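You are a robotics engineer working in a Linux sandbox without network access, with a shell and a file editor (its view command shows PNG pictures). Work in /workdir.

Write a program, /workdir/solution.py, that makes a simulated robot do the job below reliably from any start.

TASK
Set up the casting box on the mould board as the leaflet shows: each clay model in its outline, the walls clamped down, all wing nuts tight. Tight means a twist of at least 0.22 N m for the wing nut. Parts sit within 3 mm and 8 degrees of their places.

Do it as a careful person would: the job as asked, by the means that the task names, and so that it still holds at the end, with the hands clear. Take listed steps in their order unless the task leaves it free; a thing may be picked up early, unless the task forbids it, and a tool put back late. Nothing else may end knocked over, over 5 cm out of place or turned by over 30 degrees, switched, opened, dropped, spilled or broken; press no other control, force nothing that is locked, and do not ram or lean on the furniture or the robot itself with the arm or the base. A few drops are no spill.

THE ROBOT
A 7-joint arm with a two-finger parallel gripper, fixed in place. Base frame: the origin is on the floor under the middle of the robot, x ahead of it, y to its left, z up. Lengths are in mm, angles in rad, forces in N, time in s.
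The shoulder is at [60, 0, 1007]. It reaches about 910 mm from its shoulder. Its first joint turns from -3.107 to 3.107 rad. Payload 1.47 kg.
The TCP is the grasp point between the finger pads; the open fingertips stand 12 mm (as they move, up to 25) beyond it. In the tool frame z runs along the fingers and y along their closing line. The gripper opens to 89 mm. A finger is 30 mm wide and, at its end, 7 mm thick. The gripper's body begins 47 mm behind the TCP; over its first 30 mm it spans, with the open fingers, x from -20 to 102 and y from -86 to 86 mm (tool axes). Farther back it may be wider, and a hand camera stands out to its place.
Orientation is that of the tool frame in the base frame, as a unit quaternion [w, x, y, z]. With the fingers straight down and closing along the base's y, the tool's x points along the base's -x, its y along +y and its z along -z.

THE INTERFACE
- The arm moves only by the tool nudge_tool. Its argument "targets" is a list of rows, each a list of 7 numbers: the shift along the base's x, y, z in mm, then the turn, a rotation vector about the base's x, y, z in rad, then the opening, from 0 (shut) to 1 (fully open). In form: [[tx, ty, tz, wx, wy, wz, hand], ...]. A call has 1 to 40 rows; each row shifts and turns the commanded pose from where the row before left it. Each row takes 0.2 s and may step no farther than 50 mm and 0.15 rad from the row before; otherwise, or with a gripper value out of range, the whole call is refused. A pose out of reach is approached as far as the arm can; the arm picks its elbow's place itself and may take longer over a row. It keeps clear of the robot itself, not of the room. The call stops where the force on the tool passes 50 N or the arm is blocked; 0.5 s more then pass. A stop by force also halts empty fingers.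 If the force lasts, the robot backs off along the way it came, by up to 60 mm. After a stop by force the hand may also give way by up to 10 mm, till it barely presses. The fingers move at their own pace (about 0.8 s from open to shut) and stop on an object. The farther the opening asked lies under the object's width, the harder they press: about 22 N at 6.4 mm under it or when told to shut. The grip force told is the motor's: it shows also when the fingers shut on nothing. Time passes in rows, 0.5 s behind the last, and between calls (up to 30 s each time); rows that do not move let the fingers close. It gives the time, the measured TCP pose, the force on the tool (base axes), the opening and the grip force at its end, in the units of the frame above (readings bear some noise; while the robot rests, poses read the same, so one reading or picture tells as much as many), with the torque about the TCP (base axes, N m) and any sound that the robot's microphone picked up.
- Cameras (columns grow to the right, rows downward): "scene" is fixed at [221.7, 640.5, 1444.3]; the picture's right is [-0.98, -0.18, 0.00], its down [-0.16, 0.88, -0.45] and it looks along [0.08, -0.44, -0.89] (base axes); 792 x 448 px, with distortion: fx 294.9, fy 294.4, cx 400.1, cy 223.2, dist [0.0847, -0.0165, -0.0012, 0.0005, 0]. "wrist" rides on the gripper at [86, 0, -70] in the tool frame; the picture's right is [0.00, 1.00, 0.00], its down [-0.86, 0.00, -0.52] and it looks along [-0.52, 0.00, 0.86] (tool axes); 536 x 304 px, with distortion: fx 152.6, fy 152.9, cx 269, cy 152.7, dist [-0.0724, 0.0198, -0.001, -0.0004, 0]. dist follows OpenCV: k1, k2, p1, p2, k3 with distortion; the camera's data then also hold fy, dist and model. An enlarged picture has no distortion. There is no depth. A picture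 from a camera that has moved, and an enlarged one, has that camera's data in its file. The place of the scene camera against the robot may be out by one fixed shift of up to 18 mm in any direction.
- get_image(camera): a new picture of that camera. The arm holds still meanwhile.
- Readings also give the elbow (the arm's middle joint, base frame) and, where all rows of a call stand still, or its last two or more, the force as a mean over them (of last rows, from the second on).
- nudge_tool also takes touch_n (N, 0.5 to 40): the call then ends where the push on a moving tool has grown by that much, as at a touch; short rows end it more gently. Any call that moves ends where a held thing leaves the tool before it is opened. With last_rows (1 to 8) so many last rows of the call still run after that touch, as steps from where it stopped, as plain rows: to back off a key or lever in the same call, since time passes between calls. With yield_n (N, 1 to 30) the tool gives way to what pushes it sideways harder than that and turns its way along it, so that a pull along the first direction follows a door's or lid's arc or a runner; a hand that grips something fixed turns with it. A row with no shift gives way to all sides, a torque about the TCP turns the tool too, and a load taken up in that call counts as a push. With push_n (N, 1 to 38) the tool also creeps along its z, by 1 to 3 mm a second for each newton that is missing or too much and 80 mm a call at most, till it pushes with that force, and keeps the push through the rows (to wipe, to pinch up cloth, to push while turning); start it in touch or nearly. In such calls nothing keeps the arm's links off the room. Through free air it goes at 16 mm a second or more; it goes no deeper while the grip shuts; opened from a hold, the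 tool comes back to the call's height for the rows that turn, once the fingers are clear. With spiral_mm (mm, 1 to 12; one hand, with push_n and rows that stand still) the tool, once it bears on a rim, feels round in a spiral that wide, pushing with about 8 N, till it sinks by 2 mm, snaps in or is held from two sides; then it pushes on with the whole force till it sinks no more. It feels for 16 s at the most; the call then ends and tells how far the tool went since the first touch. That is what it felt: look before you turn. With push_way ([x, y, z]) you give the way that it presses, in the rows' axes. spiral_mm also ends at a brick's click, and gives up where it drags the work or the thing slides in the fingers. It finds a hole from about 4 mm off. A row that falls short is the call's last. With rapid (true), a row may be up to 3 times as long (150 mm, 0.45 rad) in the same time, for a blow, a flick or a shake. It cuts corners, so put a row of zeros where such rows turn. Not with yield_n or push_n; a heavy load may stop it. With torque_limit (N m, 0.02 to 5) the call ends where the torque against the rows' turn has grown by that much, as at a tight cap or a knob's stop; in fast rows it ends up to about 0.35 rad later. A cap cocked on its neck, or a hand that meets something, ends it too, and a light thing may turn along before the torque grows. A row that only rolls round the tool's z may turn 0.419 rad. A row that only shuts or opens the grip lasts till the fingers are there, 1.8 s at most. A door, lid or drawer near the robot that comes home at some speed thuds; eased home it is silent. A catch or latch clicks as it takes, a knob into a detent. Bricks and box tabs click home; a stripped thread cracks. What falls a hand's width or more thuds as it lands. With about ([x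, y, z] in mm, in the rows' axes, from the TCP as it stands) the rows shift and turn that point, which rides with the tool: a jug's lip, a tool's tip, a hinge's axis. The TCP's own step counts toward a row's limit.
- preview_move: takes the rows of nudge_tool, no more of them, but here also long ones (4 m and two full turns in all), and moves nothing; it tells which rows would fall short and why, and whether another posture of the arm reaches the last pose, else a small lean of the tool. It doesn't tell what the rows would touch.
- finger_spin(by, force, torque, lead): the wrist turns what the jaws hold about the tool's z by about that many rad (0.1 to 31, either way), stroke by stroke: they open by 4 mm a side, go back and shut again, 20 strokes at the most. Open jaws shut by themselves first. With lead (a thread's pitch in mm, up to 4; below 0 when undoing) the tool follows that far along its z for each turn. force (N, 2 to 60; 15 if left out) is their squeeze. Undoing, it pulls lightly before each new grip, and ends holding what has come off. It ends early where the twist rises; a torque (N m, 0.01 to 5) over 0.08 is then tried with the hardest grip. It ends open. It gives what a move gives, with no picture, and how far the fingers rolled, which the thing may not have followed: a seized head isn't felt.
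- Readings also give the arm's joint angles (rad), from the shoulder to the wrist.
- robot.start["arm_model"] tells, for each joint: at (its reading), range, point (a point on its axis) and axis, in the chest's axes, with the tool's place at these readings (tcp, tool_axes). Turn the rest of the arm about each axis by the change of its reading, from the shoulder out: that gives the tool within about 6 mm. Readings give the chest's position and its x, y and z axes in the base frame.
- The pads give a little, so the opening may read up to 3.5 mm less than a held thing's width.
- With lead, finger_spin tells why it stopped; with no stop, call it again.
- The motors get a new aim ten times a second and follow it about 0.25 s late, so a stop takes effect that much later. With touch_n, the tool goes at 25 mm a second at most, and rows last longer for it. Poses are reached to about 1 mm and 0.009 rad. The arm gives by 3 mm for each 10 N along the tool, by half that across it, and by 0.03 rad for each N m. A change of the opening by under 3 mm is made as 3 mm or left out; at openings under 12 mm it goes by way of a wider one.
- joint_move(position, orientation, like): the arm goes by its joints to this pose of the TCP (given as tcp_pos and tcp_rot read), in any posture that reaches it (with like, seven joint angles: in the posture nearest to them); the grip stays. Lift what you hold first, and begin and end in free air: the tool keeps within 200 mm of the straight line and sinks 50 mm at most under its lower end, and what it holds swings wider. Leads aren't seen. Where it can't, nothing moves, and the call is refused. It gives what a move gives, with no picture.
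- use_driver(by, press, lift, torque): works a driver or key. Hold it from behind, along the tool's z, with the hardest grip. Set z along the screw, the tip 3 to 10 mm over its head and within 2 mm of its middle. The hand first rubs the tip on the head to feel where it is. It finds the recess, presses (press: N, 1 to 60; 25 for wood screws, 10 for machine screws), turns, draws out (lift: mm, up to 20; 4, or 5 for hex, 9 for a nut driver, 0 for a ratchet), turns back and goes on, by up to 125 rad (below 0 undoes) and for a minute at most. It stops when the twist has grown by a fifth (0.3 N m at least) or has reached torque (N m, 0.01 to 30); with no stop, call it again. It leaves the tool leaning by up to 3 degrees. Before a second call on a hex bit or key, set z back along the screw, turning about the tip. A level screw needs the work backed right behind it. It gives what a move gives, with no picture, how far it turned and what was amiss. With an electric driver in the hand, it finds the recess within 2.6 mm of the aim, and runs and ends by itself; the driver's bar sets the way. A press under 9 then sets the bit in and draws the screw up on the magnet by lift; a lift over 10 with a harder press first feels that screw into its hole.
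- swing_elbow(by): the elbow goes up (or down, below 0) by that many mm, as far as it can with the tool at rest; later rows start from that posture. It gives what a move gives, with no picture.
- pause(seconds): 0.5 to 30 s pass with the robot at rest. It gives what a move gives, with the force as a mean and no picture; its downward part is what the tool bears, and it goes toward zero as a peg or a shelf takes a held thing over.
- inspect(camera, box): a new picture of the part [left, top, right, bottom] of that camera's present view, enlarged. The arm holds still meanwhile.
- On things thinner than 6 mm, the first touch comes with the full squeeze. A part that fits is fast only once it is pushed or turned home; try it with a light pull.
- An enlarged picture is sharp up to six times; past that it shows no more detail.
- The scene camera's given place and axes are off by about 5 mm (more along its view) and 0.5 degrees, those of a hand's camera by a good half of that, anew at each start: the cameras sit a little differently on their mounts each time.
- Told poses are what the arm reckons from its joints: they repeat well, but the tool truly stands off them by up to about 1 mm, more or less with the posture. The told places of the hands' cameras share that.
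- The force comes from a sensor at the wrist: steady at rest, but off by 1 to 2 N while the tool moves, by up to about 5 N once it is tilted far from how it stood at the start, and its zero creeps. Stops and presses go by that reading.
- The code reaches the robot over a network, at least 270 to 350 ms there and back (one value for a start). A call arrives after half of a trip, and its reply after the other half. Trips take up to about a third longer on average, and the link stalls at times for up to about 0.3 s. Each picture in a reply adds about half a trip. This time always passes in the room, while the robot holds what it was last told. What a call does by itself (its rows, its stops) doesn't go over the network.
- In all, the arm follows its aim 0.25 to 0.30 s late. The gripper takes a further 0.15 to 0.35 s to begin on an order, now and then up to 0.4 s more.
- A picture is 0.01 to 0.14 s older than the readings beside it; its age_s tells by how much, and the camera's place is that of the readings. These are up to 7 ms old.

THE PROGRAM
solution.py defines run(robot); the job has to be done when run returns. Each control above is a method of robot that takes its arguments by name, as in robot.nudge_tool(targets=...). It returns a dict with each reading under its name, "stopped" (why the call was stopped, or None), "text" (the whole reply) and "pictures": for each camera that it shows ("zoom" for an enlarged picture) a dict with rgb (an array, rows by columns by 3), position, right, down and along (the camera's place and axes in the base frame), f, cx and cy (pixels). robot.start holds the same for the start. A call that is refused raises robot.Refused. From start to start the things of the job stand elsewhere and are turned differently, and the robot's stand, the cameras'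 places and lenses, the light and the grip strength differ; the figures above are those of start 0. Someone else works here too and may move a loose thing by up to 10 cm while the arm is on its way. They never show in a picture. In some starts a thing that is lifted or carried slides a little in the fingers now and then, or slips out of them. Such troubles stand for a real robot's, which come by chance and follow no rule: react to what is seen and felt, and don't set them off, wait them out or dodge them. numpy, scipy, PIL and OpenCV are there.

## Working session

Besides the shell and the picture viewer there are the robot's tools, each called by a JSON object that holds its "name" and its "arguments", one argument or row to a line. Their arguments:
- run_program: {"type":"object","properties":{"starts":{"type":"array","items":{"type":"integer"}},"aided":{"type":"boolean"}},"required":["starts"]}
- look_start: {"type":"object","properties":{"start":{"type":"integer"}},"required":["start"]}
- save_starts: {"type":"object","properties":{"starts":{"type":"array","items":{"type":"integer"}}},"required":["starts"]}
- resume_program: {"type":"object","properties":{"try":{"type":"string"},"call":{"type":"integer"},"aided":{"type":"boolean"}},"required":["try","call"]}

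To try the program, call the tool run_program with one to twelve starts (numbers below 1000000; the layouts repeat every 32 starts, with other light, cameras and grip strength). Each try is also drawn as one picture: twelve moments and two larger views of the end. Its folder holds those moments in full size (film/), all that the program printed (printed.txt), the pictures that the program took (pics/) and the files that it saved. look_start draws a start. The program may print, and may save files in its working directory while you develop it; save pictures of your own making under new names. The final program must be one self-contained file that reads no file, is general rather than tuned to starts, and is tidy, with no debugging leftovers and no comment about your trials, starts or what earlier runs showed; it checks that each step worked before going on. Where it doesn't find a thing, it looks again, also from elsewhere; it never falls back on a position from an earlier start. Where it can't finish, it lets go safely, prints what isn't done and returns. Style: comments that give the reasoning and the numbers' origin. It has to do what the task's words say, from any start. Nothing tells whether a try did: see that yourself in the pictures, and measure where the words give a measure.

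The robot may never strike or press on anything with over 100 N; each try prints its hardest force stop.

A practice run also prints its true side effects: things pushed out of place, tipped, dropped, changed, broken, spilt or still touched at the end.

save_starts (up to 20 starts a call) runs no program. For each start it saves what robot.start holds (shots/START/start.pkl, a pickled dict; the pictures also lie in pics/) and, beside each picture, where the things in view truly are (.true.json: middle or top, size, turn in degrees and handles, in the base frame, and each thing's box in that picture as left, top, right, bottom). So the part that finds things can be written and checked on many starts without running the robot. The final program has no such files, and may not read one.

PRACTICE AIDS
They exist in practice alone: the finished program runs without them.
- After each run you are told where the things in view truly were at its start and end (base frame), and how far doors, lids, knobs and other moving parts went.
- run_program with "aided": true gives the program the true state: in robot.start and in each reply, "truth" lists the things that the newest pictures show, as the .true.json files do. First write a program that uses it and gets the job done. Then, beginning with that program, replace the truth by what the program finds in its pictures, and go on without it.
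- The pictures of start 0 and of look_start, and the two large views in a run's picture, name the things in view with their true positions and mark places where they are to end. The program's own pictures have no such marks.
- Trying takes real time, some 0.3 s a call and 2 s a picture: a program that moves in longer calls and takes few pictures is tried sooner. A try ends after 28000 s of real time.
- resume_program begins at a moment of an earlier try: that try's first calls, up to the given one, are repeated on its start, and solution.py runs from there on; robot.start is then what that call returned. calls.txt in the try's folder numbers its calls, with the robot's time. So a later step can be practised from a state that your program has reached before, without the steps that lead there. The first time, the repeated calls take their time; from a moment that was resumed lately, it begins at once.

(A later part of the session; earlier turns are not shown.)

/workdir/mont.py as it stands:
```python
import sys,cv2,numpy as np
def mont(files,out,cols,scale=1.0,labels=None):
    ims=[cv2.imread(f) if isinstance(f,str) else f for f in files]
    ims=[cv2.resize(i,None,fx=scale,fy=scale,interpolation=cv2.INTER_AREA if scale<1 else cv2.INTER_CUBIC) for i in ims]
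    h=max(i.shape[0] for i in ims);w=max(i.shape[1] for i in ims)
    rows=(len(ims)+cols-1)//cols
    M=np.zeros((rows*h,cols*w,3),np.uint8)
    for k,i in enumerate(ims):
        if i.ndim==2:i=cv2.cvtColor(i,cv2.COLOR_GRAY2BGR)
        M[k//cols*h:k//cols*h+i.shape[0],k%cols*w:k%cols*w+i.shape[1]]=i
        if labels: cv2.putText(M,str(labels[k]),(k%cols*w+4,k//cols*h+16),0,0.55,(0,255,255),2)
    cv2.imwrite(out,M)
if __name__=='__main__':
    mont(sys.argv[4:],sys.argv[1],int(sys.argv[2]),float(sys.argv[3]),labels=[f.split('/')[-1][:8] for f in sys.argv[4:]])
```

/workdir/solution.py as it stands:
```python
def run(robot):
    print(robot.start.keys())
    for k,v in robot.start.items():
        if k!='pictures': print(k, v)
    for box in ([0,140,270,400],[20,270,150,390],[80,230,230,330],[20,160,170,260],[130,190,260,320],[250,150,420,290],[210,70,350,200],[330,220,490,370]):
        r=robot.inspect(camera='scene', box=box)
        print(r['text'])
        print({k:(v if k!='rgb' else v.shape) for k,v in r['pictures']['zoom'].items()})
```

View /workdir/pics/m1.png

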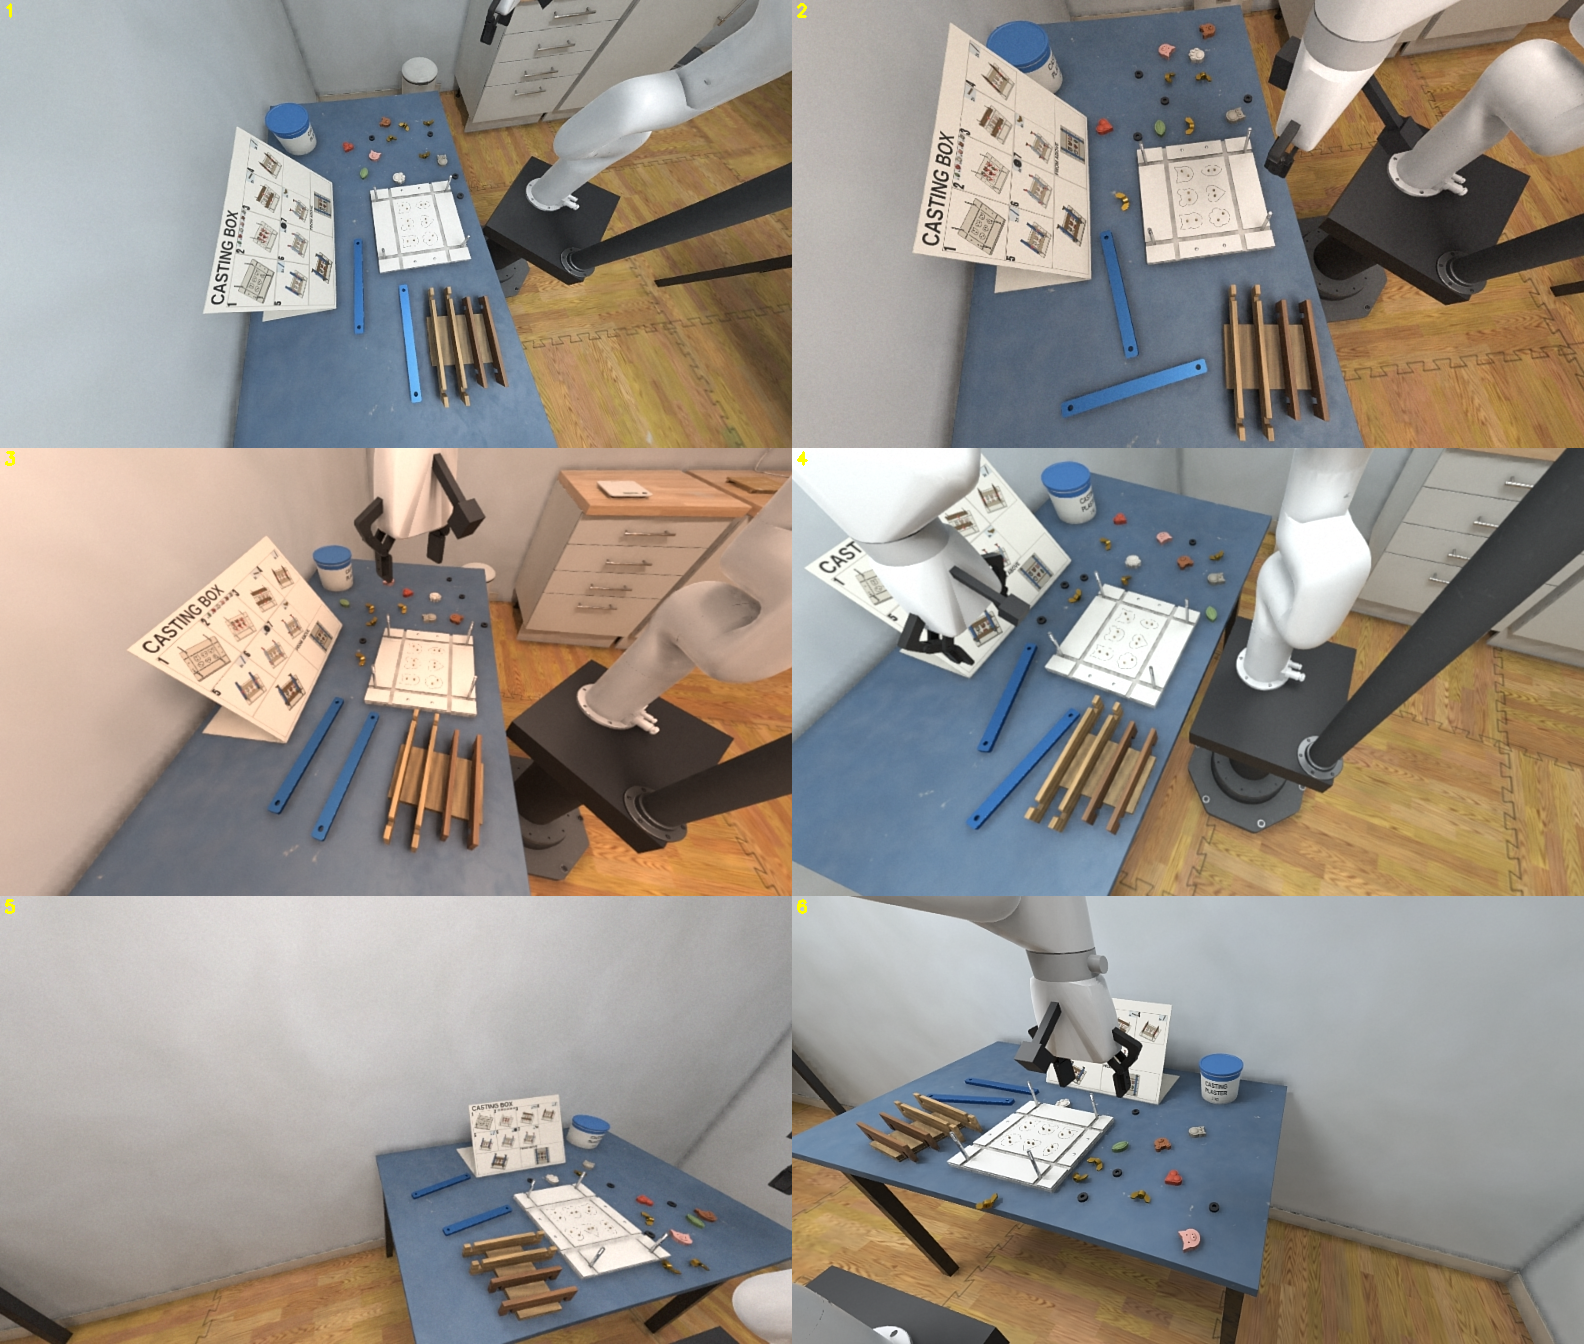

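View /workdir/pics/m2.png

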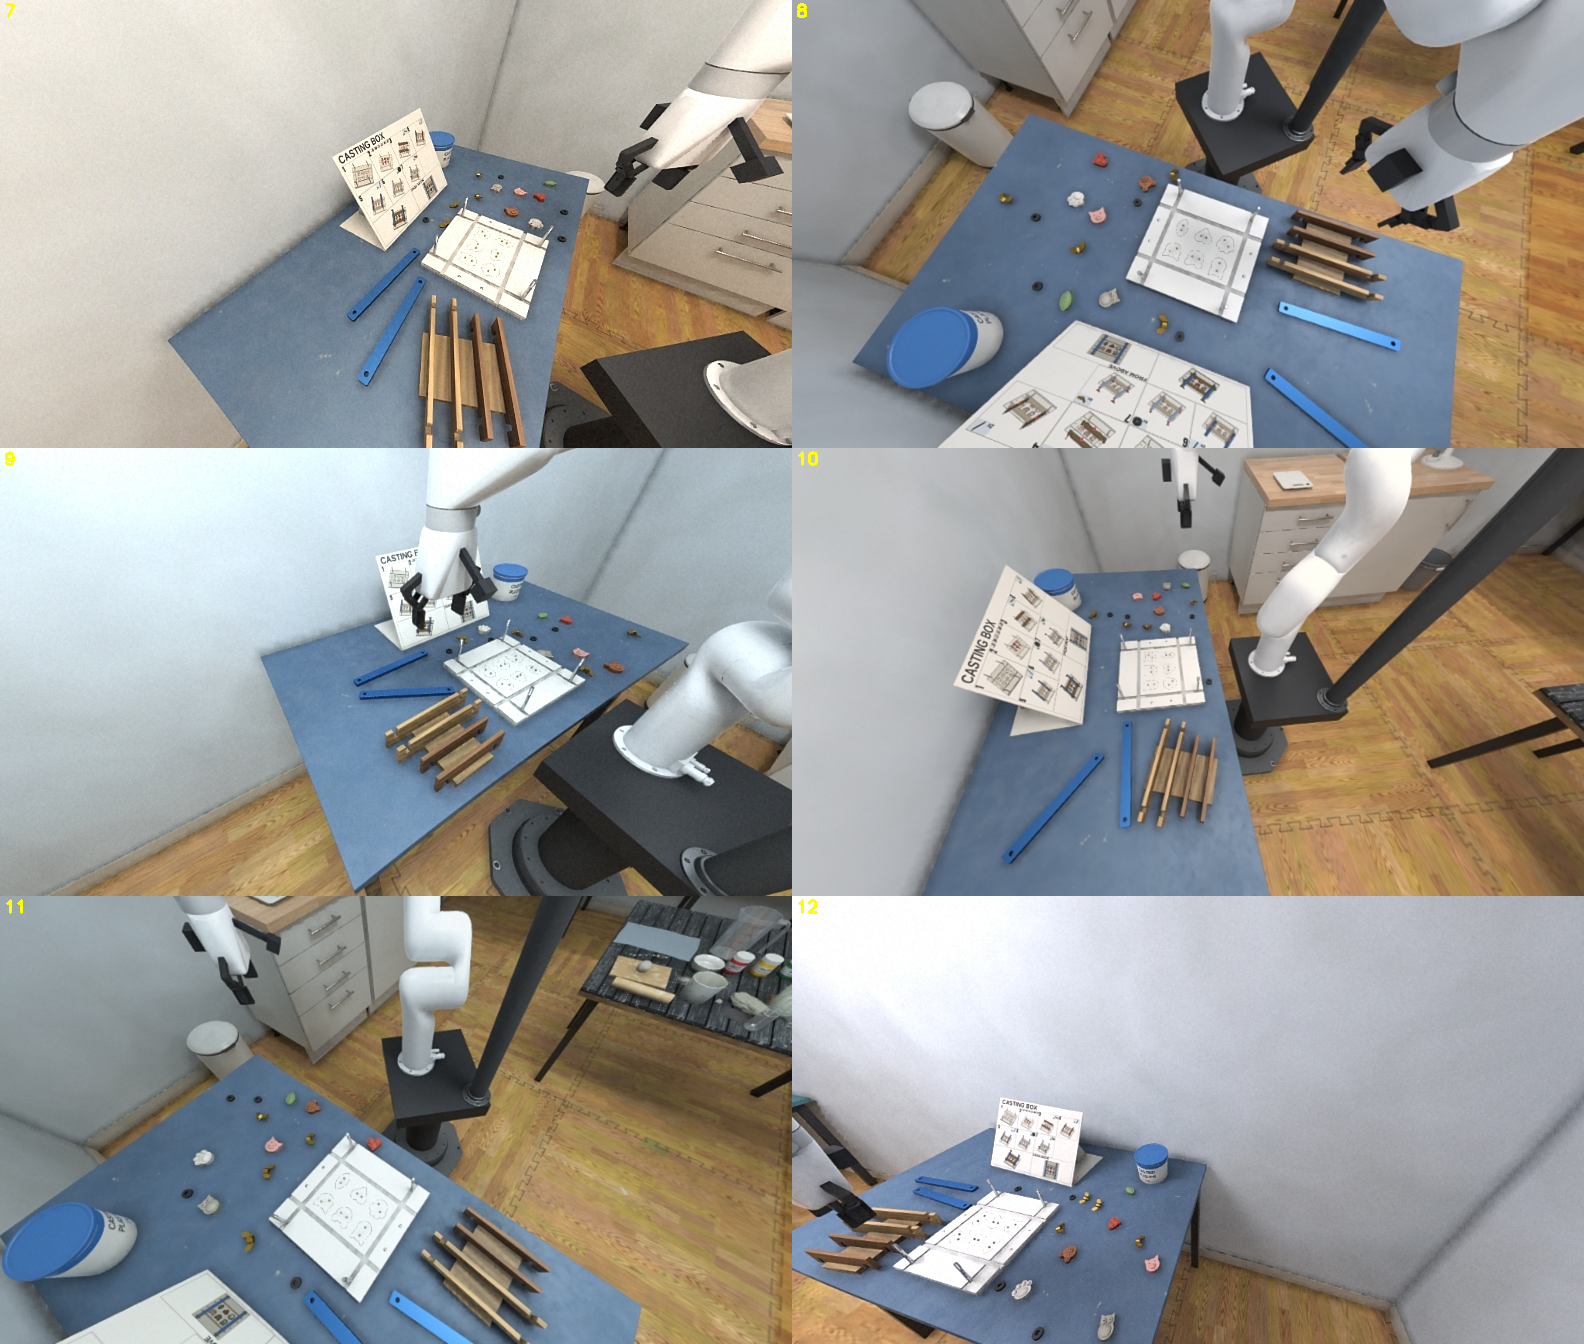

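View /workdir/pics/m3.png

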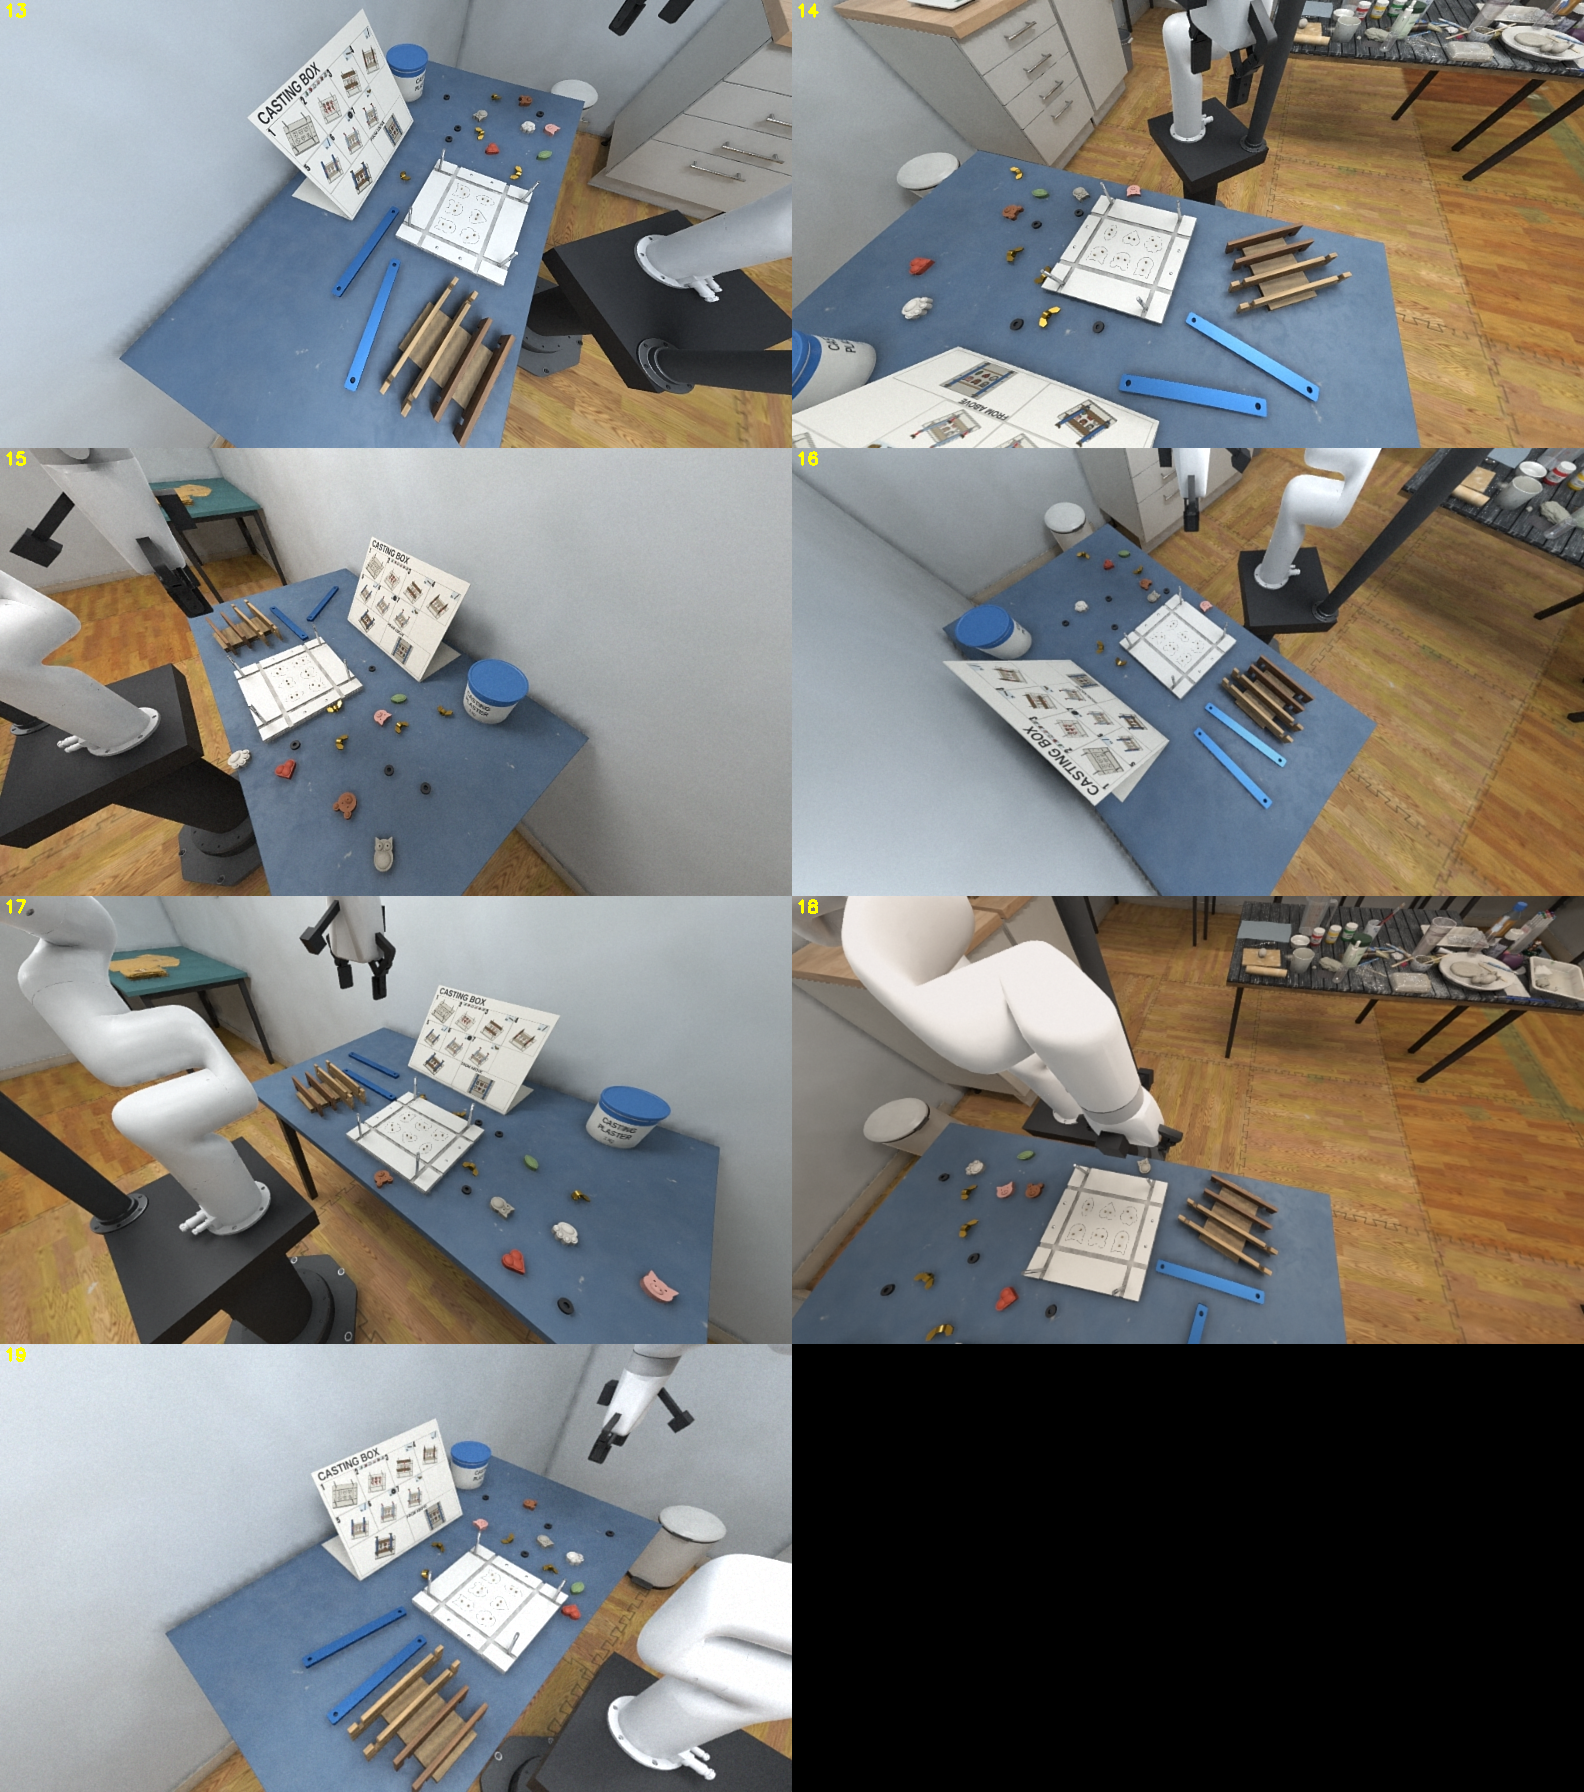

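```bash
cd /workdir; cat > t1.py <<'E'
import pickle,json,numpy as np
np.set_printoptions(precision=2,suppress=True,linewidth=200)
for s in range(20):
    st=pickle.load(open(f'shots/{s}/start.pkl','rb'))
    T={}
    for c in ('scene','wrist'):
        for t in json.load(open(f'shots/{s}/pics/000_{c}.true.json'))['things']:
            T[(t['name'],tuple(t['centre']))]=t
    w=st['pictures']['wrist'];sc=st['pictures']['scene']
    from scipy.spatial.transform import Rotation as R
    q=st['tcp_rot'];Rm=R.from_quat([q[1],q[2],q[3],q[0]]).as_matrix()
    print(s,'tcp',st['tcp_pos'],q,'chest',st['chest position'],'J',st['joint angles'])
    print('   wrist',Rm.T@(w['position']-st['tcp_pos']),Rm.T@w['along'],Rm.T@w['right'],w['f'],w['rgb'].shape,w.get('dist'),'| scene',sc['position'],sc['f'],sc['rgb'].shape)
    print('   ',' '.join(f"{t['name'][:5]}({t['centre'][0]:.0f},{t['centre'][1]:.0f},{t['foot_top_z'][0]:.0f},{t['yaw']:.0f})" for t in T.values() if 'wall' in t['name'] or 'bar' in t['name']), 'n',len(T), set(t['tilt'] for t in T.values()), set(t['name'] for t in T.values())-{'owl model','bear model','pig model','paw model','heart model','leaf model','long mould wall','short mould wall','clamp bar','thick washer'})
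    r=[np.hypot(t['centre'][0]-60,t['centre'][1]) for t in T.values()]
    print('    r',min(r).round(),max(r).round(), set(tuple(t['size']) for t in T.values()) if s<3 else '')
E
python3 t1.py
```

```text
0 tcp [382.4, 178.5, 1063.7] [0.0, 0.0, 1.0, -0.001] chest [-0.0, -0.1, 1006.9] J [1.145, -0.442, -0.51, 2.129, -0.215, 1.407, -2.429]
   wrist [ 87.1   -0.24 -69.1 ] [-0.52  0.    0.86] [ 0.  1. -0.] 152.6 (304, 536, 3) [-0.07  0.02 -0.   -0.    0.  ] | scene [ 221.7  640.5 1444.3] 294.9 (448, 792, 3)
    long (217,506,746,-22) short(183,421,746,-22) clamp(394,695,740,-40) long (234,549,746,-22) short(200,464,746,-22) clamp(328,671,740,-42) n 16 {0} set()
    r 439.0 771.0 {(248.0, 9.0, 52.0), (41.0, 38.0, 17.0), (42.0, 42.0, 17.0), (39.0, 38.0, 17.0), (266.0, 24.0, 12.0), (25.0, 46.0, 16.0), (34.0, 46.0, 18.0), (42.0, 40.0, 18.0), (192.0, 9.0, 52.0), (22.0, 22.0, 8.0)}
1 tcp [443.7, -130.4, 1051.5] [0.0, 0.0, 1.0, 0.0] chest [0.1, 0.0, 1007.0] J [-0.777, -0.274, 0.391, 2.059, 0.106, 1.337, 2.719]
   wrist [ 87.   -0.5 -69.3] [-0.52 -0.    0.86] [-0.  1. -0.] 152.6 (304, 536, 3) [-0.07  0.02 -0.   -0.    0.  ] | scene [ 225.1  643.  1443.8] 230.8 (448, 792, 3)
    long (84,565,746,-50) short(13,505,746,-50) clamp(377,601,740,-48) long (119,594,746,-50) short(49,535,746,-50) clamp(178,629,740,133) n 16 {0} set()
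    r 283.0 718.0 {(248.0, 9.0, 52.0), (41.0, 38.0, 17.0), (42.0, 42.0, 17.0), (39.0, 38.0, 17.0), (266.0, 24.0, 12.0), (25.0, 46.0, 16.0), (34.0, 46.0, 18.0), (42.0, 40.0, 18.0), (192.0, 9.0, 52.0), (22.0, 22.0, 8.0)}
2 tcp [277.6, 331.9, 1058.4] [0.0, 0.0, 1.0, 0.0] chest [0.1, 0.1, 1006.9] J [0.986, -0.279, 0.005, 2.066, 0.002, 1.354, -2.152]
   wrist [ 87.2  -0.2 -69.3] [-0.52 -0.    0.86] [-0.  1.  0.] 152.6 (304, 536, 3) [-0.07  0.02 -0.   -0.    0.  ] | scene [ 224.8  643.6 1443.5] 330.6 (448, 792, 3)
    long (131,552,746,-53) short(58,496,746,-53) clamp(281,731,740,-127) long (167,580,746,-53) short(94,524,746,-53) clamp(428,621,740,-36) n 16 {0} set()
    r 433.0 764.0 {(248.0, 9.0, 52.0), (41.0, 38.0, 17.0), (42.0, 42.0, 17.0), (39.0, 38.0, 17.0), (266.0, 24.0, 12.0), (25.0, 46.0, 16.0), (34.0, 46.0, 18.0), (42.0, 40.0, 18.0), (192.0, 9.0, 52.0), (22.0, 22.0, 8.0)}
3 tcp [366.4, 379.7, 1098.6] [-0.001, 0.001, 1.0, -0.001] chest [-0.3, 0.1, 1007.0] J [0.841, 0.042, 0.052, 1.614, -0.002, 1.487, -2.246]
   wrist [ 87.34  -0.41 -69.52] [-0.52 -0.    0.86] [-0.  1. -0.] 152.6 (304, 536, 3) [-0.07  0.02 -0.   -0.    0.  ] | scene [  61.5  641.5 1287.4] 258.9 (448, 792, 3)
    long (181,470,746,-51) short(110,412,746,-51) clamp(382,626,740,126) long (216,499,746,-51) short(145,441,746,-51) clamp(294,579,740,-55) n 16 {0} set()
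    r 386.0 822.0 
4 tcp [452.1, 284.2, 1034.2] [0.0, 0.0, 1.0, 0.0] chest [0.2, 0.1, 1007.0] J [0.583, 0.017, 0.045, 1.827, -0.002, 1.297, -2.513]
   wrist [ 87.2  -0.4 -69.6] [-0.52 -0.    0.86] [-0.  1.  0.] 152.6 (304, 536, 3) [-0.07  0.02 -0.   -0.    0.  ] | scene [  54.1  489.4 1445.2] 352.9 (448, 792, 3)
    long (312,352,746,-89) short(220,350,746,-89) clamp(434,390,740,-101) long (358,353,746,-89) short(266,351,746,-89) clamp(564,272,740,-76) n 16 {0} set()
    r 197.0 664.0 
5 tcp [273.4, -273.7, 1054.5] [0.0, 0.0, 1.0, 0.0] chest [-0.0, 0.1, 1007.0] J [-0.902, -0.45, -0.003, 2.222, -0.002, 1.37, 2.236]
   wrist [ 87.1  -0.2 -69.4] [-0.52  0.    0.86] [-0.  1. -0.] 152.6 (304, 536, 3) [-0.07  0.02 -0.   -0.    0.  ] | scene [  67.9  645.8 1452.3] 230.8 (448, 792, 3)
    long (369,254,746,-92) short(277,257,746,-92) clamp(517,267,740,98) long (415,252,746,-92) short(323,256,746,-92) clamp(684,328,740,101) n 16 {0} set()
    r 336.0 705.0 
6 tcp [412.4, -209.8, 1054.4] [0.0, 0.0, 1.0, 0.0] chest [0.1, 0.0, 1007.0] J [-0.7, -0.239, 0.143, 2.037, 0.035, 1.339, 2.574]
   wrist [ 87.7  -0.3 -69.3] [-0.52 -0.    0.86] [-0.  1.  0.] 152.6 (304, 536, 3) [-0.07  0.02 -0.   -0.    0.  ] | scene [  66.4 -494.9 1290.5] 307.6 (448, 792, 3)
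    long (498,401,746,-99) short(407,416,746,-99) clamp(638,431,740,-78) long (543,393,746,-99) short(452,408,746,-99) clamp(731,404,740,92) n 16 {0} set()
    r 368.0 783.0 
7 tcp [357.8, 140.9, 1030.6] [0.0, 0.0, 1.0, 0.0] chest [-0.1, -0.0, 1007.0] J [1.066, -0.593, -0.487, 2.327, -0.271, 1.361, -2.429]
   wrist [ 87.2  -0.6 -69.3] [-0.52 -0.    0.86] [-0.  1.  0.] 152.6 (304, 536, 3) [-0.07  0.02 -0.   -0.    0.  ] | scene [  65.1  647.1 1288.4] 230.8 (448, 792, 3)
    long (193,511,746,-19) short(163,424,746,-19) clamp(303,604,740,-41) long (208,554,746,-19) short(178,467,746,-19) clamp(417,608,740,-51) n 16 {0} set()
    r 410.0 764.0 
8 tcp [76.1, 466.9, 1052.2] [0.0, 0.0, 1.0, 0.0] chest [-0.1, -0.2, 1006.9] J [1.51, -0.042, 0.024, 1.845, 0.002, 1.339, -1.606]
   wrist [ 87.2  -0.4 -69.6] [-0.52  0.    0.86] [ 0.  1. -0.] 152.6 (304, 536, 3) [-0.07  0.02 -0.   -0.    0.  ] | scene [ 397.2  494.  1443. ] 277.6 (448, 792, 3)
    long (52,536,746,-45) short(-13,471,746,-45) clamp(97,676,740,-41) long (84,569,746,-45) short(19,504,746,-45) clamp(227,813,740,-61) n 16 {0} set()
    r 345.0 830.0 
9 tcp [412.8, 338.6, 1025.9] [0.0, 0.0, 1.0, 0.0] chest [-0.0, 0.0, 1006.9] J [0.737, 0.035, 0.03, 1.829, -0.002, 1.276, -2.375]
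   wrist [ 87.2  -0.3 -69.4] [-0.52 -0.    0.86] [0. 1. 0.] 152.6 (304, 536, 3) [-0.07  0.02 -0.   -0.    0.  ] | scene [  63.5  641.3 1289.2] 264.0 (448, 792, 3)
    long (328,366,746,-88) short(236,363,746,-88) clamp(606,328,740,92) long (374,368,746,-88) short(282,365,746,-88) clamp(488,354,740,-119) n 16 {0} set()
    r 292.0 637.0 
10 tcp [319.7, -295.5, 1107.2] [0.0, 0.0, 1.0, -0.001] chest [-0.1, 0.2, 1007.0] J [-0.831, -0.279, -0.016, 1.927, -0.005, 1.492, 2.295]
   wrist [ 87.    -0.94 -69.2 ] [-0.52  0.    0.86] [ 0.  1. -0.] 152.6 (304, 536, 3) [-0.07  0.02 -0.   -0.    0.  ] | scene [ 398.7  487.9 1445.8] 243.7 (448, 792, 3)
    long (416,336,746,-108) short(329,365,746,-108) clamp(700,365,740,49) long (460,322,746,-108) short(373,351,746,-108) clamp(542,309,740,92) n 16 {0} set()
    r 225.0 737.0 
11 tcp [468.4, -15.9, 1046.5] [0.0, 0.0, 1.0, 0.0] chest [-0.2, 0.0, 1006.9] J [1.431, -0.74, -1.07, 2.018, -0.634, 1.543, -2.625]
   wrist [ 87.2  -0.7 -69.6] [-0.52 -0.    0.86] [-0.  1.  0.] 152.6 (304, 536, 3) [-0.07  0.02 -0.   -0.    0.  ] | scene [ 218.2  639.3 1444.9] 268.5 (448, 792, 3)
    long (46,644,746,-48) short(-23,583,746,-48) clamp(137,731,740,142) long (80,675,746,-48) short(11,614,746,-48) clamp(325,715,740,-47) n 16 {0} set()
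    r 345.0 763.0 
12 tcp [383.6, 79.5, 1056.5] [0.0, 0.0, 1.0, 0.0] chest [0.0, 0.1, 1007.1] J [1.18, -0.693, -0.674, 2.229, -0.412, 1.494, -2.478]
   wrist [ 87.2  -0.5 -69.5] [-0.52  0.    0.86] [0. 1. 0.] 152.6 (304, 536, 3) [-0.07  0.02 -0.   -0.    0.  ] | scene [ 237.8 -645.  1452.4] 230.8 (448, 792, 3)
    long (472,387,746,-82) short(381,375,746,-82) clamp(612,397,740,-94) long (518,393,746,-82) short(426,381,746,-82) clamp(668,459,740,-88) n 16 {0} set()
    r 379.0 781.0 
13 tcp [418.9, 98.8, 1076.3] [0.0, 0.0, 1.0, 0.0] chest [-0.2, 0.1, 1007.0] J [1.527, -0.703, -0.881, 2.053, -0.522, 1.583, -2.367]
   wrist [ 87.1  -0.2 -69.4] [-0.52  0.    0.86] [-0.  1. -0.] 152.6 (304, 536, 3) [-0.07  0.02 -0.   -0.    0.  ] | scene [  59.4  646.9 1284.4] 230.8 (448, 792, 3)
    long (47,566,746,-56) short(-30,514,746,-56) clamp(141,675,740,-37) long (85,591,746,-56) short(8,540,746,-56) clamp(300,652,740,-49) n 16 {0} set()
    r 373.0 756.0 
14 tcp [193.1, 358.2, 1107.1] [-0.001, 0.001, 1.0, 0.0] chest [0.1, -0.2, 1007.0] J [1.229, -0.316, -0.012, 1.96, -0.002, 1.497, -1.923]
   wrist [ 87.04  -0.67 -69.43] [-0.52  0.    0.86] [-0.  1. -0.] 152.6 (304, 536, 3) [-0.07  0.02 -0.   -0.    0.  ] | scene [ 394.5  640.1 1285.1] 230.8 (448, 792, 3)
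    long (130,581,746,-12) short(110,491,746,-12) clamp(413,674,740,143) long (139,626,746,-12) short(120,536,746,-12) clamp(286,670,740,-57) n 16 {0} set()
    r 322.0 824.0 
15 tcp [357.6, -178.1, 1089.8] [-0.001, -0.001, 1.0, 0.001] chest [-0.0, -0.1, 1007.0] J [-0.632, -0.44, 0.072, 2.112, 0.03, 1.471, 2.569]
   wrist [ 87.04  -0.39 -69.23] [-0.52 -0.    0.86] [0. 1. 0.] 152.6 (304, 536, 3) [-0.07  0.02 -0.   -0.    0.  ] | scene [ 409.  -638.5 1287.7] 230.8 (448, 792, 3)
    long (405,237,746,-83) short(314,225,746,-83) clamp(521,211,740,-84) long (451,242,746,-83) short(360,231,746,-83) clamp(693,260,740,-141) n 16 {0} set()
    r 311.0 736.0 
16 tcp [366.5, 137.4, 1094.3] [-0.001, 0.0, 1.0, 0.0] chest [-0.0, 0.0, 1007.2] J [1.194, -0.59, -0.548, 2.115, -0.293, 1.546, -2.41]
   wrist [ 87.24  -0.5  -69.33] [-0.52 -0.    0.86] [-0.  1.  0.] 152.6 (304, 536, 3) [-0.07  0.02 -0.   -0.    0.  ] | scene [ 399.7  642.  1443.5] 230.8 (448, 792, 3)
    long (163,487,746,-48) short(95,426,746,-48) clamp(231,580,740,140) long (197,518,746,-48) short(129,456,746,-48) clamp(278,665,740,-47) n 16 {0} set()
    r 287.0 769.0 
17 tcp [434.0, -40.0, 1129.7] [0.0, 0.0, 1.0, 0.0] chest [-0.1, 0.2, 1006.8] J [-1.573, -0.77, 0.899, 1.854, 0.592, 1.787, 2.447]
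   wrist [ 87.4  -0.5 -69.5] [-0.52 -0.    0.86] [-0.  1.  0.] 152.6 (304, 536, 3) [-0.07  0.02 -0.   -0.    0.  ] | scene [  62.  -489.3 1289.2] 268.2 (448, 792, 3)
    long (467,194,746,-99) short(376,209,746,-99) clamp(683,228,740,91) long (512,186,746,-99) short(421,201,746,-99) clamp(577,143,740,-91) n 16 {0} set()
    r 319.0 808.0 
18 tcp [256.9, 365.2, 1053.3] [0.0, -0.001, 1.0, 0.0] chest [0.1, -0.1, 1007.0] J [1.084, -0.218, -0.007, 2.025, -0.002, 1.335, -2.066]
   wrist [ 87.2   -0.53 -69.5 ] [-0.52 -0.    0.86] [-0.  1. -0.] 152.6 (304, 536, 3) [-0.07  0.02 -0.   -0.    0.  ] | scene [ 389.8  497.9 1444.6] 230.8 (448, 792, 3)
    long (331,579,746,-108) short(244,607,746,-108) clamp(458,547,740,-92) long (375,565,746,-108) short(287,593,746,-108) clamp(637,521,740,171) n 16 {0} set()
    r 198.0 777.0 
19 tcp [409.1, -343.1, 1055.5] [0.0, -0.001, 1.0, 0.0] chest [-0.2, -0.1, 1006.9] J [-1.257, 0.038, 0.49, 1.747, -0.017, 1.361, 2.375]
   wrist [ 87.    -0.53 -69.5 ] [-0.52 -0.    0.86] [-0.  1.  0.] 152.6 (304, 536, 3) [-0.07  0.02 -0.   -0.    0.  ] | scene [ 230.1  489.8 1447.4] 333.6 (448, 792, 3)
    long (386,285,746,-93) short(294,290,746,-93) clamp(489,282,740,88) long (432,283,746,-93) short(340,288,746,-93) clamp(602,254,740,77) n 16 {0} set()
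    r 272.0 759.0 
```

```bash
mkdir -p /workdir/dev; cd /workdir; cat > dev/base.py <<'E'
import numpy as np, cv2, time, pickle
from scipy.spatial.transform import Rotation as Rot
def quatR(q): return Rot.from_quat([q[1],q[2],q[3],q[0]]).as_matrix()
def Rz(a): return Rot.from_rotvec([0,0,a]).as_matrix()
DOWN=np.diag([-1.,1,-1])
def down(yaw): return Rz(yaw)@DOWN
class Arm:
    def __init__(s,robot):
        s.r=robot; s.last=robot.start; s.hand=min(1,robot.start['finger_gap']/88.7); s.sync(); s.shots=[]
    def sync(s):
        s.p=np.array(s.last['tcp_pos'],float); s.R=quatR(s.last['tcp_rot'])
    def go(s,p=None,R=None,hand=None,step=45,astep=0.14,**kw):
        p=s.p if p is None else np.array(p,float); R=s.R if R is None else R
        if hand is not None: s.hand=hand
        d=p-s.p; w=Rot.from_matrix(R@s.R.T).as_rotvec()
        n=max(1,int(np.ceil(max(np.linalg.norm(d)/step,np.linalg.norm(w)/astep))))
        rows=[[*(d/n),*(w/n),s.hand]]*n
        rows=[[float(x) for x in r] for r in rows]
        for i in range(0,n,40):
            s.last=s.r.nudge_tool(targets=rows[i:i+40],**kw)
        s.p=p; s.R=R
        if s.last['stopped']: print('STOP',s.last['stopped']); s.sync()
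        return s.last
    def zoom(s,P,half,cam='wrist',tag=''):
        pic=s.last['pictures'].get(cam) or s.r.get_image(camera=cam)['pictures'][cam]
        v=np.array(P,float)-pic['position']
        X=np.array([v@pic['right'],v@pic['down'],v@pic['along']])
        K=np.array([[pic['f'],0,pic['cx']],[0,pic['fy'],pic['cy']],[0,0,1]])
        uv=cv2.projectPoints(X[None],np.zeros(3),np.zeros(3),K,np.array(pic['dist'],float))[0].ravel()
        H,W=pic['rgb'].shape[:2]
        h=half*pic['f']/X[2]; w=h*W/H
        box=[int(max(0,uv[0]-w)),int(max(0,uv[1]-h)),int(min(W,uv[0]+w)),int(min(H,uv[1]+h))]
        r=s.r.inspect(camera=cam,box=box)
        z=r['pictures']['zoom']
        print(tag,box,r['text'][-80:],z['f'],z['cx'],z['cy'],z['rgb'].shape)
        return z
E
cat > dev/e1.py <<'E'
def run(robot):
    a=Arm(robot)
    r=a.go([430,330,1000],down(0.8))
    print(r.keys(), r['pictures'].keys()); print(r['text'])
    r=robot.get_image(camera='wrist'); print(r.keys()); print(r['text'])
    # leaflet
    r=a.go([470,370,1000],Rz(0.8)@Rot.from_rotvec([0,-0.45,0]).as_matrix()@DOWN)
    print(r['text'])
    r=robot.get_image(camera='wrist')
    for box in ([170,40,370,200],[170,60,270,130],[260,60,360,130],[170,120,270,190],[260,120,360,190]):
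        print(robot.inspect(camera='wrist',box=box)['text'])
E
cat dev/base.py dev/e1.py > solution.py
```

```text
(no output)
```

{"name": "run_program", "arguments": {
  "starts": [0]
}}

```text
start 0: the program ran to its end; ended at 9 s after 9 calls; force stops 0; side effects: none; picture: runs/003_start0/film.png
truly, at the start (base frame, mm): owl model middle [584.0, 12.0, 749.0], turned 142.0 degrees; bear model middle [745.0, -110.0, 749.0], turned -47.0 degrees; pig model middle [723.0, -30.0, 748.0], turned -159.0 degrees; paw model middle [540.0, 106.0, 748.0], turned 149.0 degrees; heart model middle [720.0, 152.0, 748.0], turned 90.0 degrees; leaf model middle [812.0, 155.0, 748.0], turned 11.0 degrees; long mould wall middle [217.0, 506.0, 772.0], turned -22.0 degrees; short mould wall middle [183.0, 421.0, 772.0], turned -22.0 degrees; clamp bar middle [394.0, 695.0, 746.0], turned -40.0 degrees; long mould wall middle [234.0, 549.0, 772.0], turned -22.0 degrees; short mould wall middle [200.0, 464.0, 772.0], turned -22.0 degrees; clamp bar middle [328.0, 671.0, 746.0], turned -42.0 degrees; thick washer middle [601.0, 162.0, 744.0], turned -74.0 degrees; thick washer middle [631.0, -85.0, 744.0], turned 66.0 degrees; thick washer middle [663.0, 25.0, 744.0], turned -113.0 degrees; thick washer middle [816.0, 2.0, 744.0], turned -112.0 degrees
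truly, at the end (base frame, mm): owl model middle [584.0, 12.0, 749.0], turned 142.0 degrees; paw model middle [540.0, 106.0, 748.0], turned 149.0 degrees; heart model middle [720.0, 152.0, 748.0], turned 90.0 degrees; leaf model middle [812.0, 155.0, 748.0], turned 11.0 degrees; long mould wall middle [217.0, 506.0, 772.0], turned -22.0 degrees; short mould wall middle [183.0, 421.0, 772.0], turned -22.0 degrees; clamp bar middle [394.0, 695.0, 746.0], turned -40.0 degrees; long mould wall middle [234.0, 549.0, 772.0], turned -22.0 degrees; short mould wall middle [200.0, 464.0, 772.0], turned -22.0 degrees; clamp bar middle [328.0, 671.0, 746.0], turned -42.0 degrees; thick washer middle [601.0, 162.0, 744.0], turned -74.0 degrees; thick washer middle [816.0, 2.0, 744.0], turned -112.0 degrees; wing nut middle [744.0, 287.0, 748.0], turned 135.0 degrees; wing nut middle [649.0, 283.0, 748.0], turned 32.0 degrees; wing nut middle [619.0, 214.0, 748.0], turned -69.0 degrees; wing nut middle [730.0, 63.0, 748.0], turned -13.0 degrees
dict_keys(['stopped', 'text', 't', 'tcp_pos', 'tcp_rot', 'force', 'wrist_torque', 'finger_gap', 'grip_force', 'joint angles', 'elbow', "joints allow a turn about the tool's z of", 'chest position', 'chest axes', 'pictures']) dict_keys([])
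t: 3.0
tcp_pos: [430.0, 329.5, 998.9]
tcp_rot: [0.0, -0.392, 0.92, 0.0]
force: [0.0, -0.6, -0.4]
wrist_torque: [0.08, 0.0, 0.0]
finger_gap: 88.7
grip_force: 0.1
joint angles: [2.615, -0.866, -1.401, 1.806, -0.85, 1.545, -2.615]
elbow: [273.9, -65.1, 1203.9]
joints allow a turn about the tool's z of: [6.109, -0.524]
chest position: [-0.0, -0.1, 1006.9]
chest axes: [[1.0, 0.0001, 0.0], [-0.0001, 1.0, 0.0001], [0.0, -0.0001, 1.0]]
dict_keys(['stopped', 'text', 'taken', 'pictures'])
taken
t: 5.2
tcp_pos: [469.5, 369.7, 1000.5]
tcp_rot: [0.203, -0.378, 0.899, 0.088]
force: [-0.2, -0.3, -0.2]
wrist_torque: [0.05, -0.02, 0.02]
finger_gap: 88.7
grip_force: 0.0
joint angles: [2.443, -0.925, -1.354, 2.051, -1.175, 1.079, -2.471]
elbow: [267.1, -107.0, 1191.9]
joints allow a turn about the tool's z of: [6.283, -0.524]
chest position: [-0.0, -0.1, 1006.9]
chest axes: [[1.0, 0.0, 0.0], [0.0, 1.0, 0.0], [0.0, 0.0, 1.0]]
1.83 times; it has an f, cx and cy of its own
4.13 times; it has an f, cx and cy of its own
4.14 times; it has an f, cx and cy of its own
4.25 times; it has an f, cx and cy of its own
4.26 times; it has an f, cx and cy of its own
```

```bash
cd /workdir; ls runs/003_start0/pics; python3 mont.py pics/a.png 2 1.3 runs/003_start0/pics/00[1-6]*.png
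```

```text
000_scene.json
000_scene.png
000_wrist.json
000_wrist.png
002_wrist.json
002_wrist.png
005_wrist.json
005_wrist.png
006_zoom.json
006_zoom.png
007_zoom.json
007_zoom.png
008_zoom.json
008_zoom.png
009_zoom.json
009_zoom.png
010_zoom.json
010_zoom.png
```

View /workdir/pics/a.png

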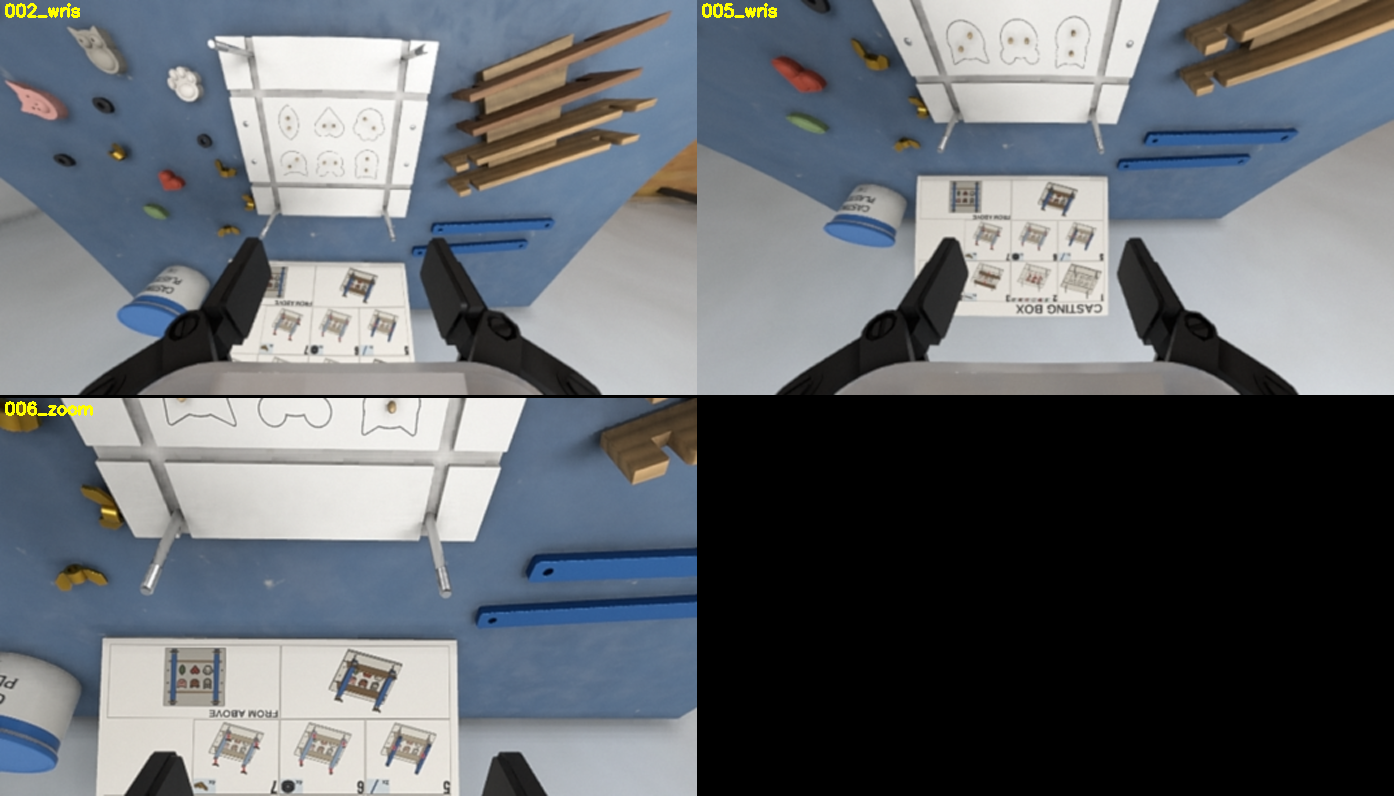

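```bash
cd /workdir; cat > dev/e1.py <<'E'
def run(robot):
    a=Arm(robot)
    r=a.go([470,370,1000],Rz(0.8)@Rot.from_rotvec([0,-0.45,0]).as_matrix()@DOWN)
    r=a.go([560,460,950],Rz(0.8)@Rot.from_rotvec([0,-0.75,0]).as_matrix()@DOWN)
    r=robot.get_image(camera='wrist')
    for box in ([130,20,380,200],[150,40,260,102],[240,40,350,102],[150,90,260,152],[240,90,350,152],[150,130,260,192],[240,130,350,192]):
        print(robot.inspect(camera='wrist',box=box)['text'])
E
cat dev/base.py dev/e1.py > solution.py
```

```text
(no output)
```

{"name": "run_program", "arguments": {
  "starts": [0]
}}

```text
start 0: the program ran to its end; ended at 9 s after 10 calls; force stops 0; side effects: none; picture: runs/004_start0/film.png
truly, at the start (base frame, mm): owl model middle [584.0, 12.0, 749.0], turned 142.0 degrees; bear model middle [745.0, -110.0, 749.0], turned -47.0 degrees; pig model middle [723.0, -30.0, 748.0], turned -159.0 degrees; paw model middle [540.0, 106.0, 748.0], turned 149.0 degrees; heart model middle [720.0, 152.0, 748.0], turned 90.0 degrees; leaf model middle [812.0, 155.0, 748.0], turned 11.0 degrees; long mould wall middle [217.0, 506.0, 772.0], turned -22.0 degrees; short mould wall middle [183.0, 421.0, 772.0], turned -22.0 degrees; clamp bar middle [394.0, 695.0, 746.0], turned -40.0 degrees; long mould wall middle [234.0, 549.0, 772.0], turned -22.0 degrees; short mould wall middle [200.0, 464.0, 772.0], turned -22.0 degrees; clamp bar middle [328.0, 671.0, 746.0], turned -42.0 degrees; thick washer middle [601.0, 162.0, 744.0], turned -74.0 degrees; thick washer middle [631.0, -85.0, 744.0], turned 66.0 degrees; thick washer middle [663.0, 25.0, 744.0], turned -113.0 degrees; thick washer middle [816.0, 2.0, 744.0], turned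 -112.0 degrees
truly, at the end (base frame, mm): owl model middle [584.0, 12.0, 749.0], turned 142.0 degrees; paw model middle [540.0, 106.0, 748.0], turned 149.0 degrees; leaf model middle [812.0, 155.0, 748.0], turned 11.0 degrees; long mould wall middle [217.0, 506.0, 772.0], turned -22.0 degrees; short mould wall middle [183.0, 421.0, 772.0], turned -22.0 degrees; clamp bar middle [394.0, 695.0, 746.0], turned -40.0 degrees; long mould wall middle [234.0, 549.0, 772.0], turned -22.0 degrees; short mould wall middle [200.0, 464.0, 772.0], turned -22.0 degrees; clamp bar middle [328.0, 671.0, 746.0], turned -42.0 degrees; thick washer middle [601.0, 162.0, 744.0], turned -74.0 degrees; wing nut middle [744.0, 287.0, 748.0], turned 135.0 degrees; wing nut middle [619.0, 214.0, 748.0], turned -69.0 degrees; casting box leaflet middle [750.0, 550.0, 873.0], turned -45.0 degrees; wall holder middle [209.0, 485.0, 749.0], turned -22.0 degrees
1.60 times; it has an f, cx and cy of its own
4.49 times; it has an f, cx and cy of its own
4.57 times; it has an f, cx and cy of its own
4.63 times; it has an f, cx and cy of its own
4.75 times; it has an f, cx and cy of its own
4.65 times; it has an f, cx and cy of its own
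4.78 times; it has an f, cx and cy of its own
```

```bash
cd /workdir; python3 -c "
from mont import *
import glob
f=sorted(glob.glob('runs/004_start0/pics/*.png'))[2:]
mont([cv2.imread(x)[::-1,::-1] for x in f],'pics/a.png',2,1.4)"
```

```text
(no output)
```

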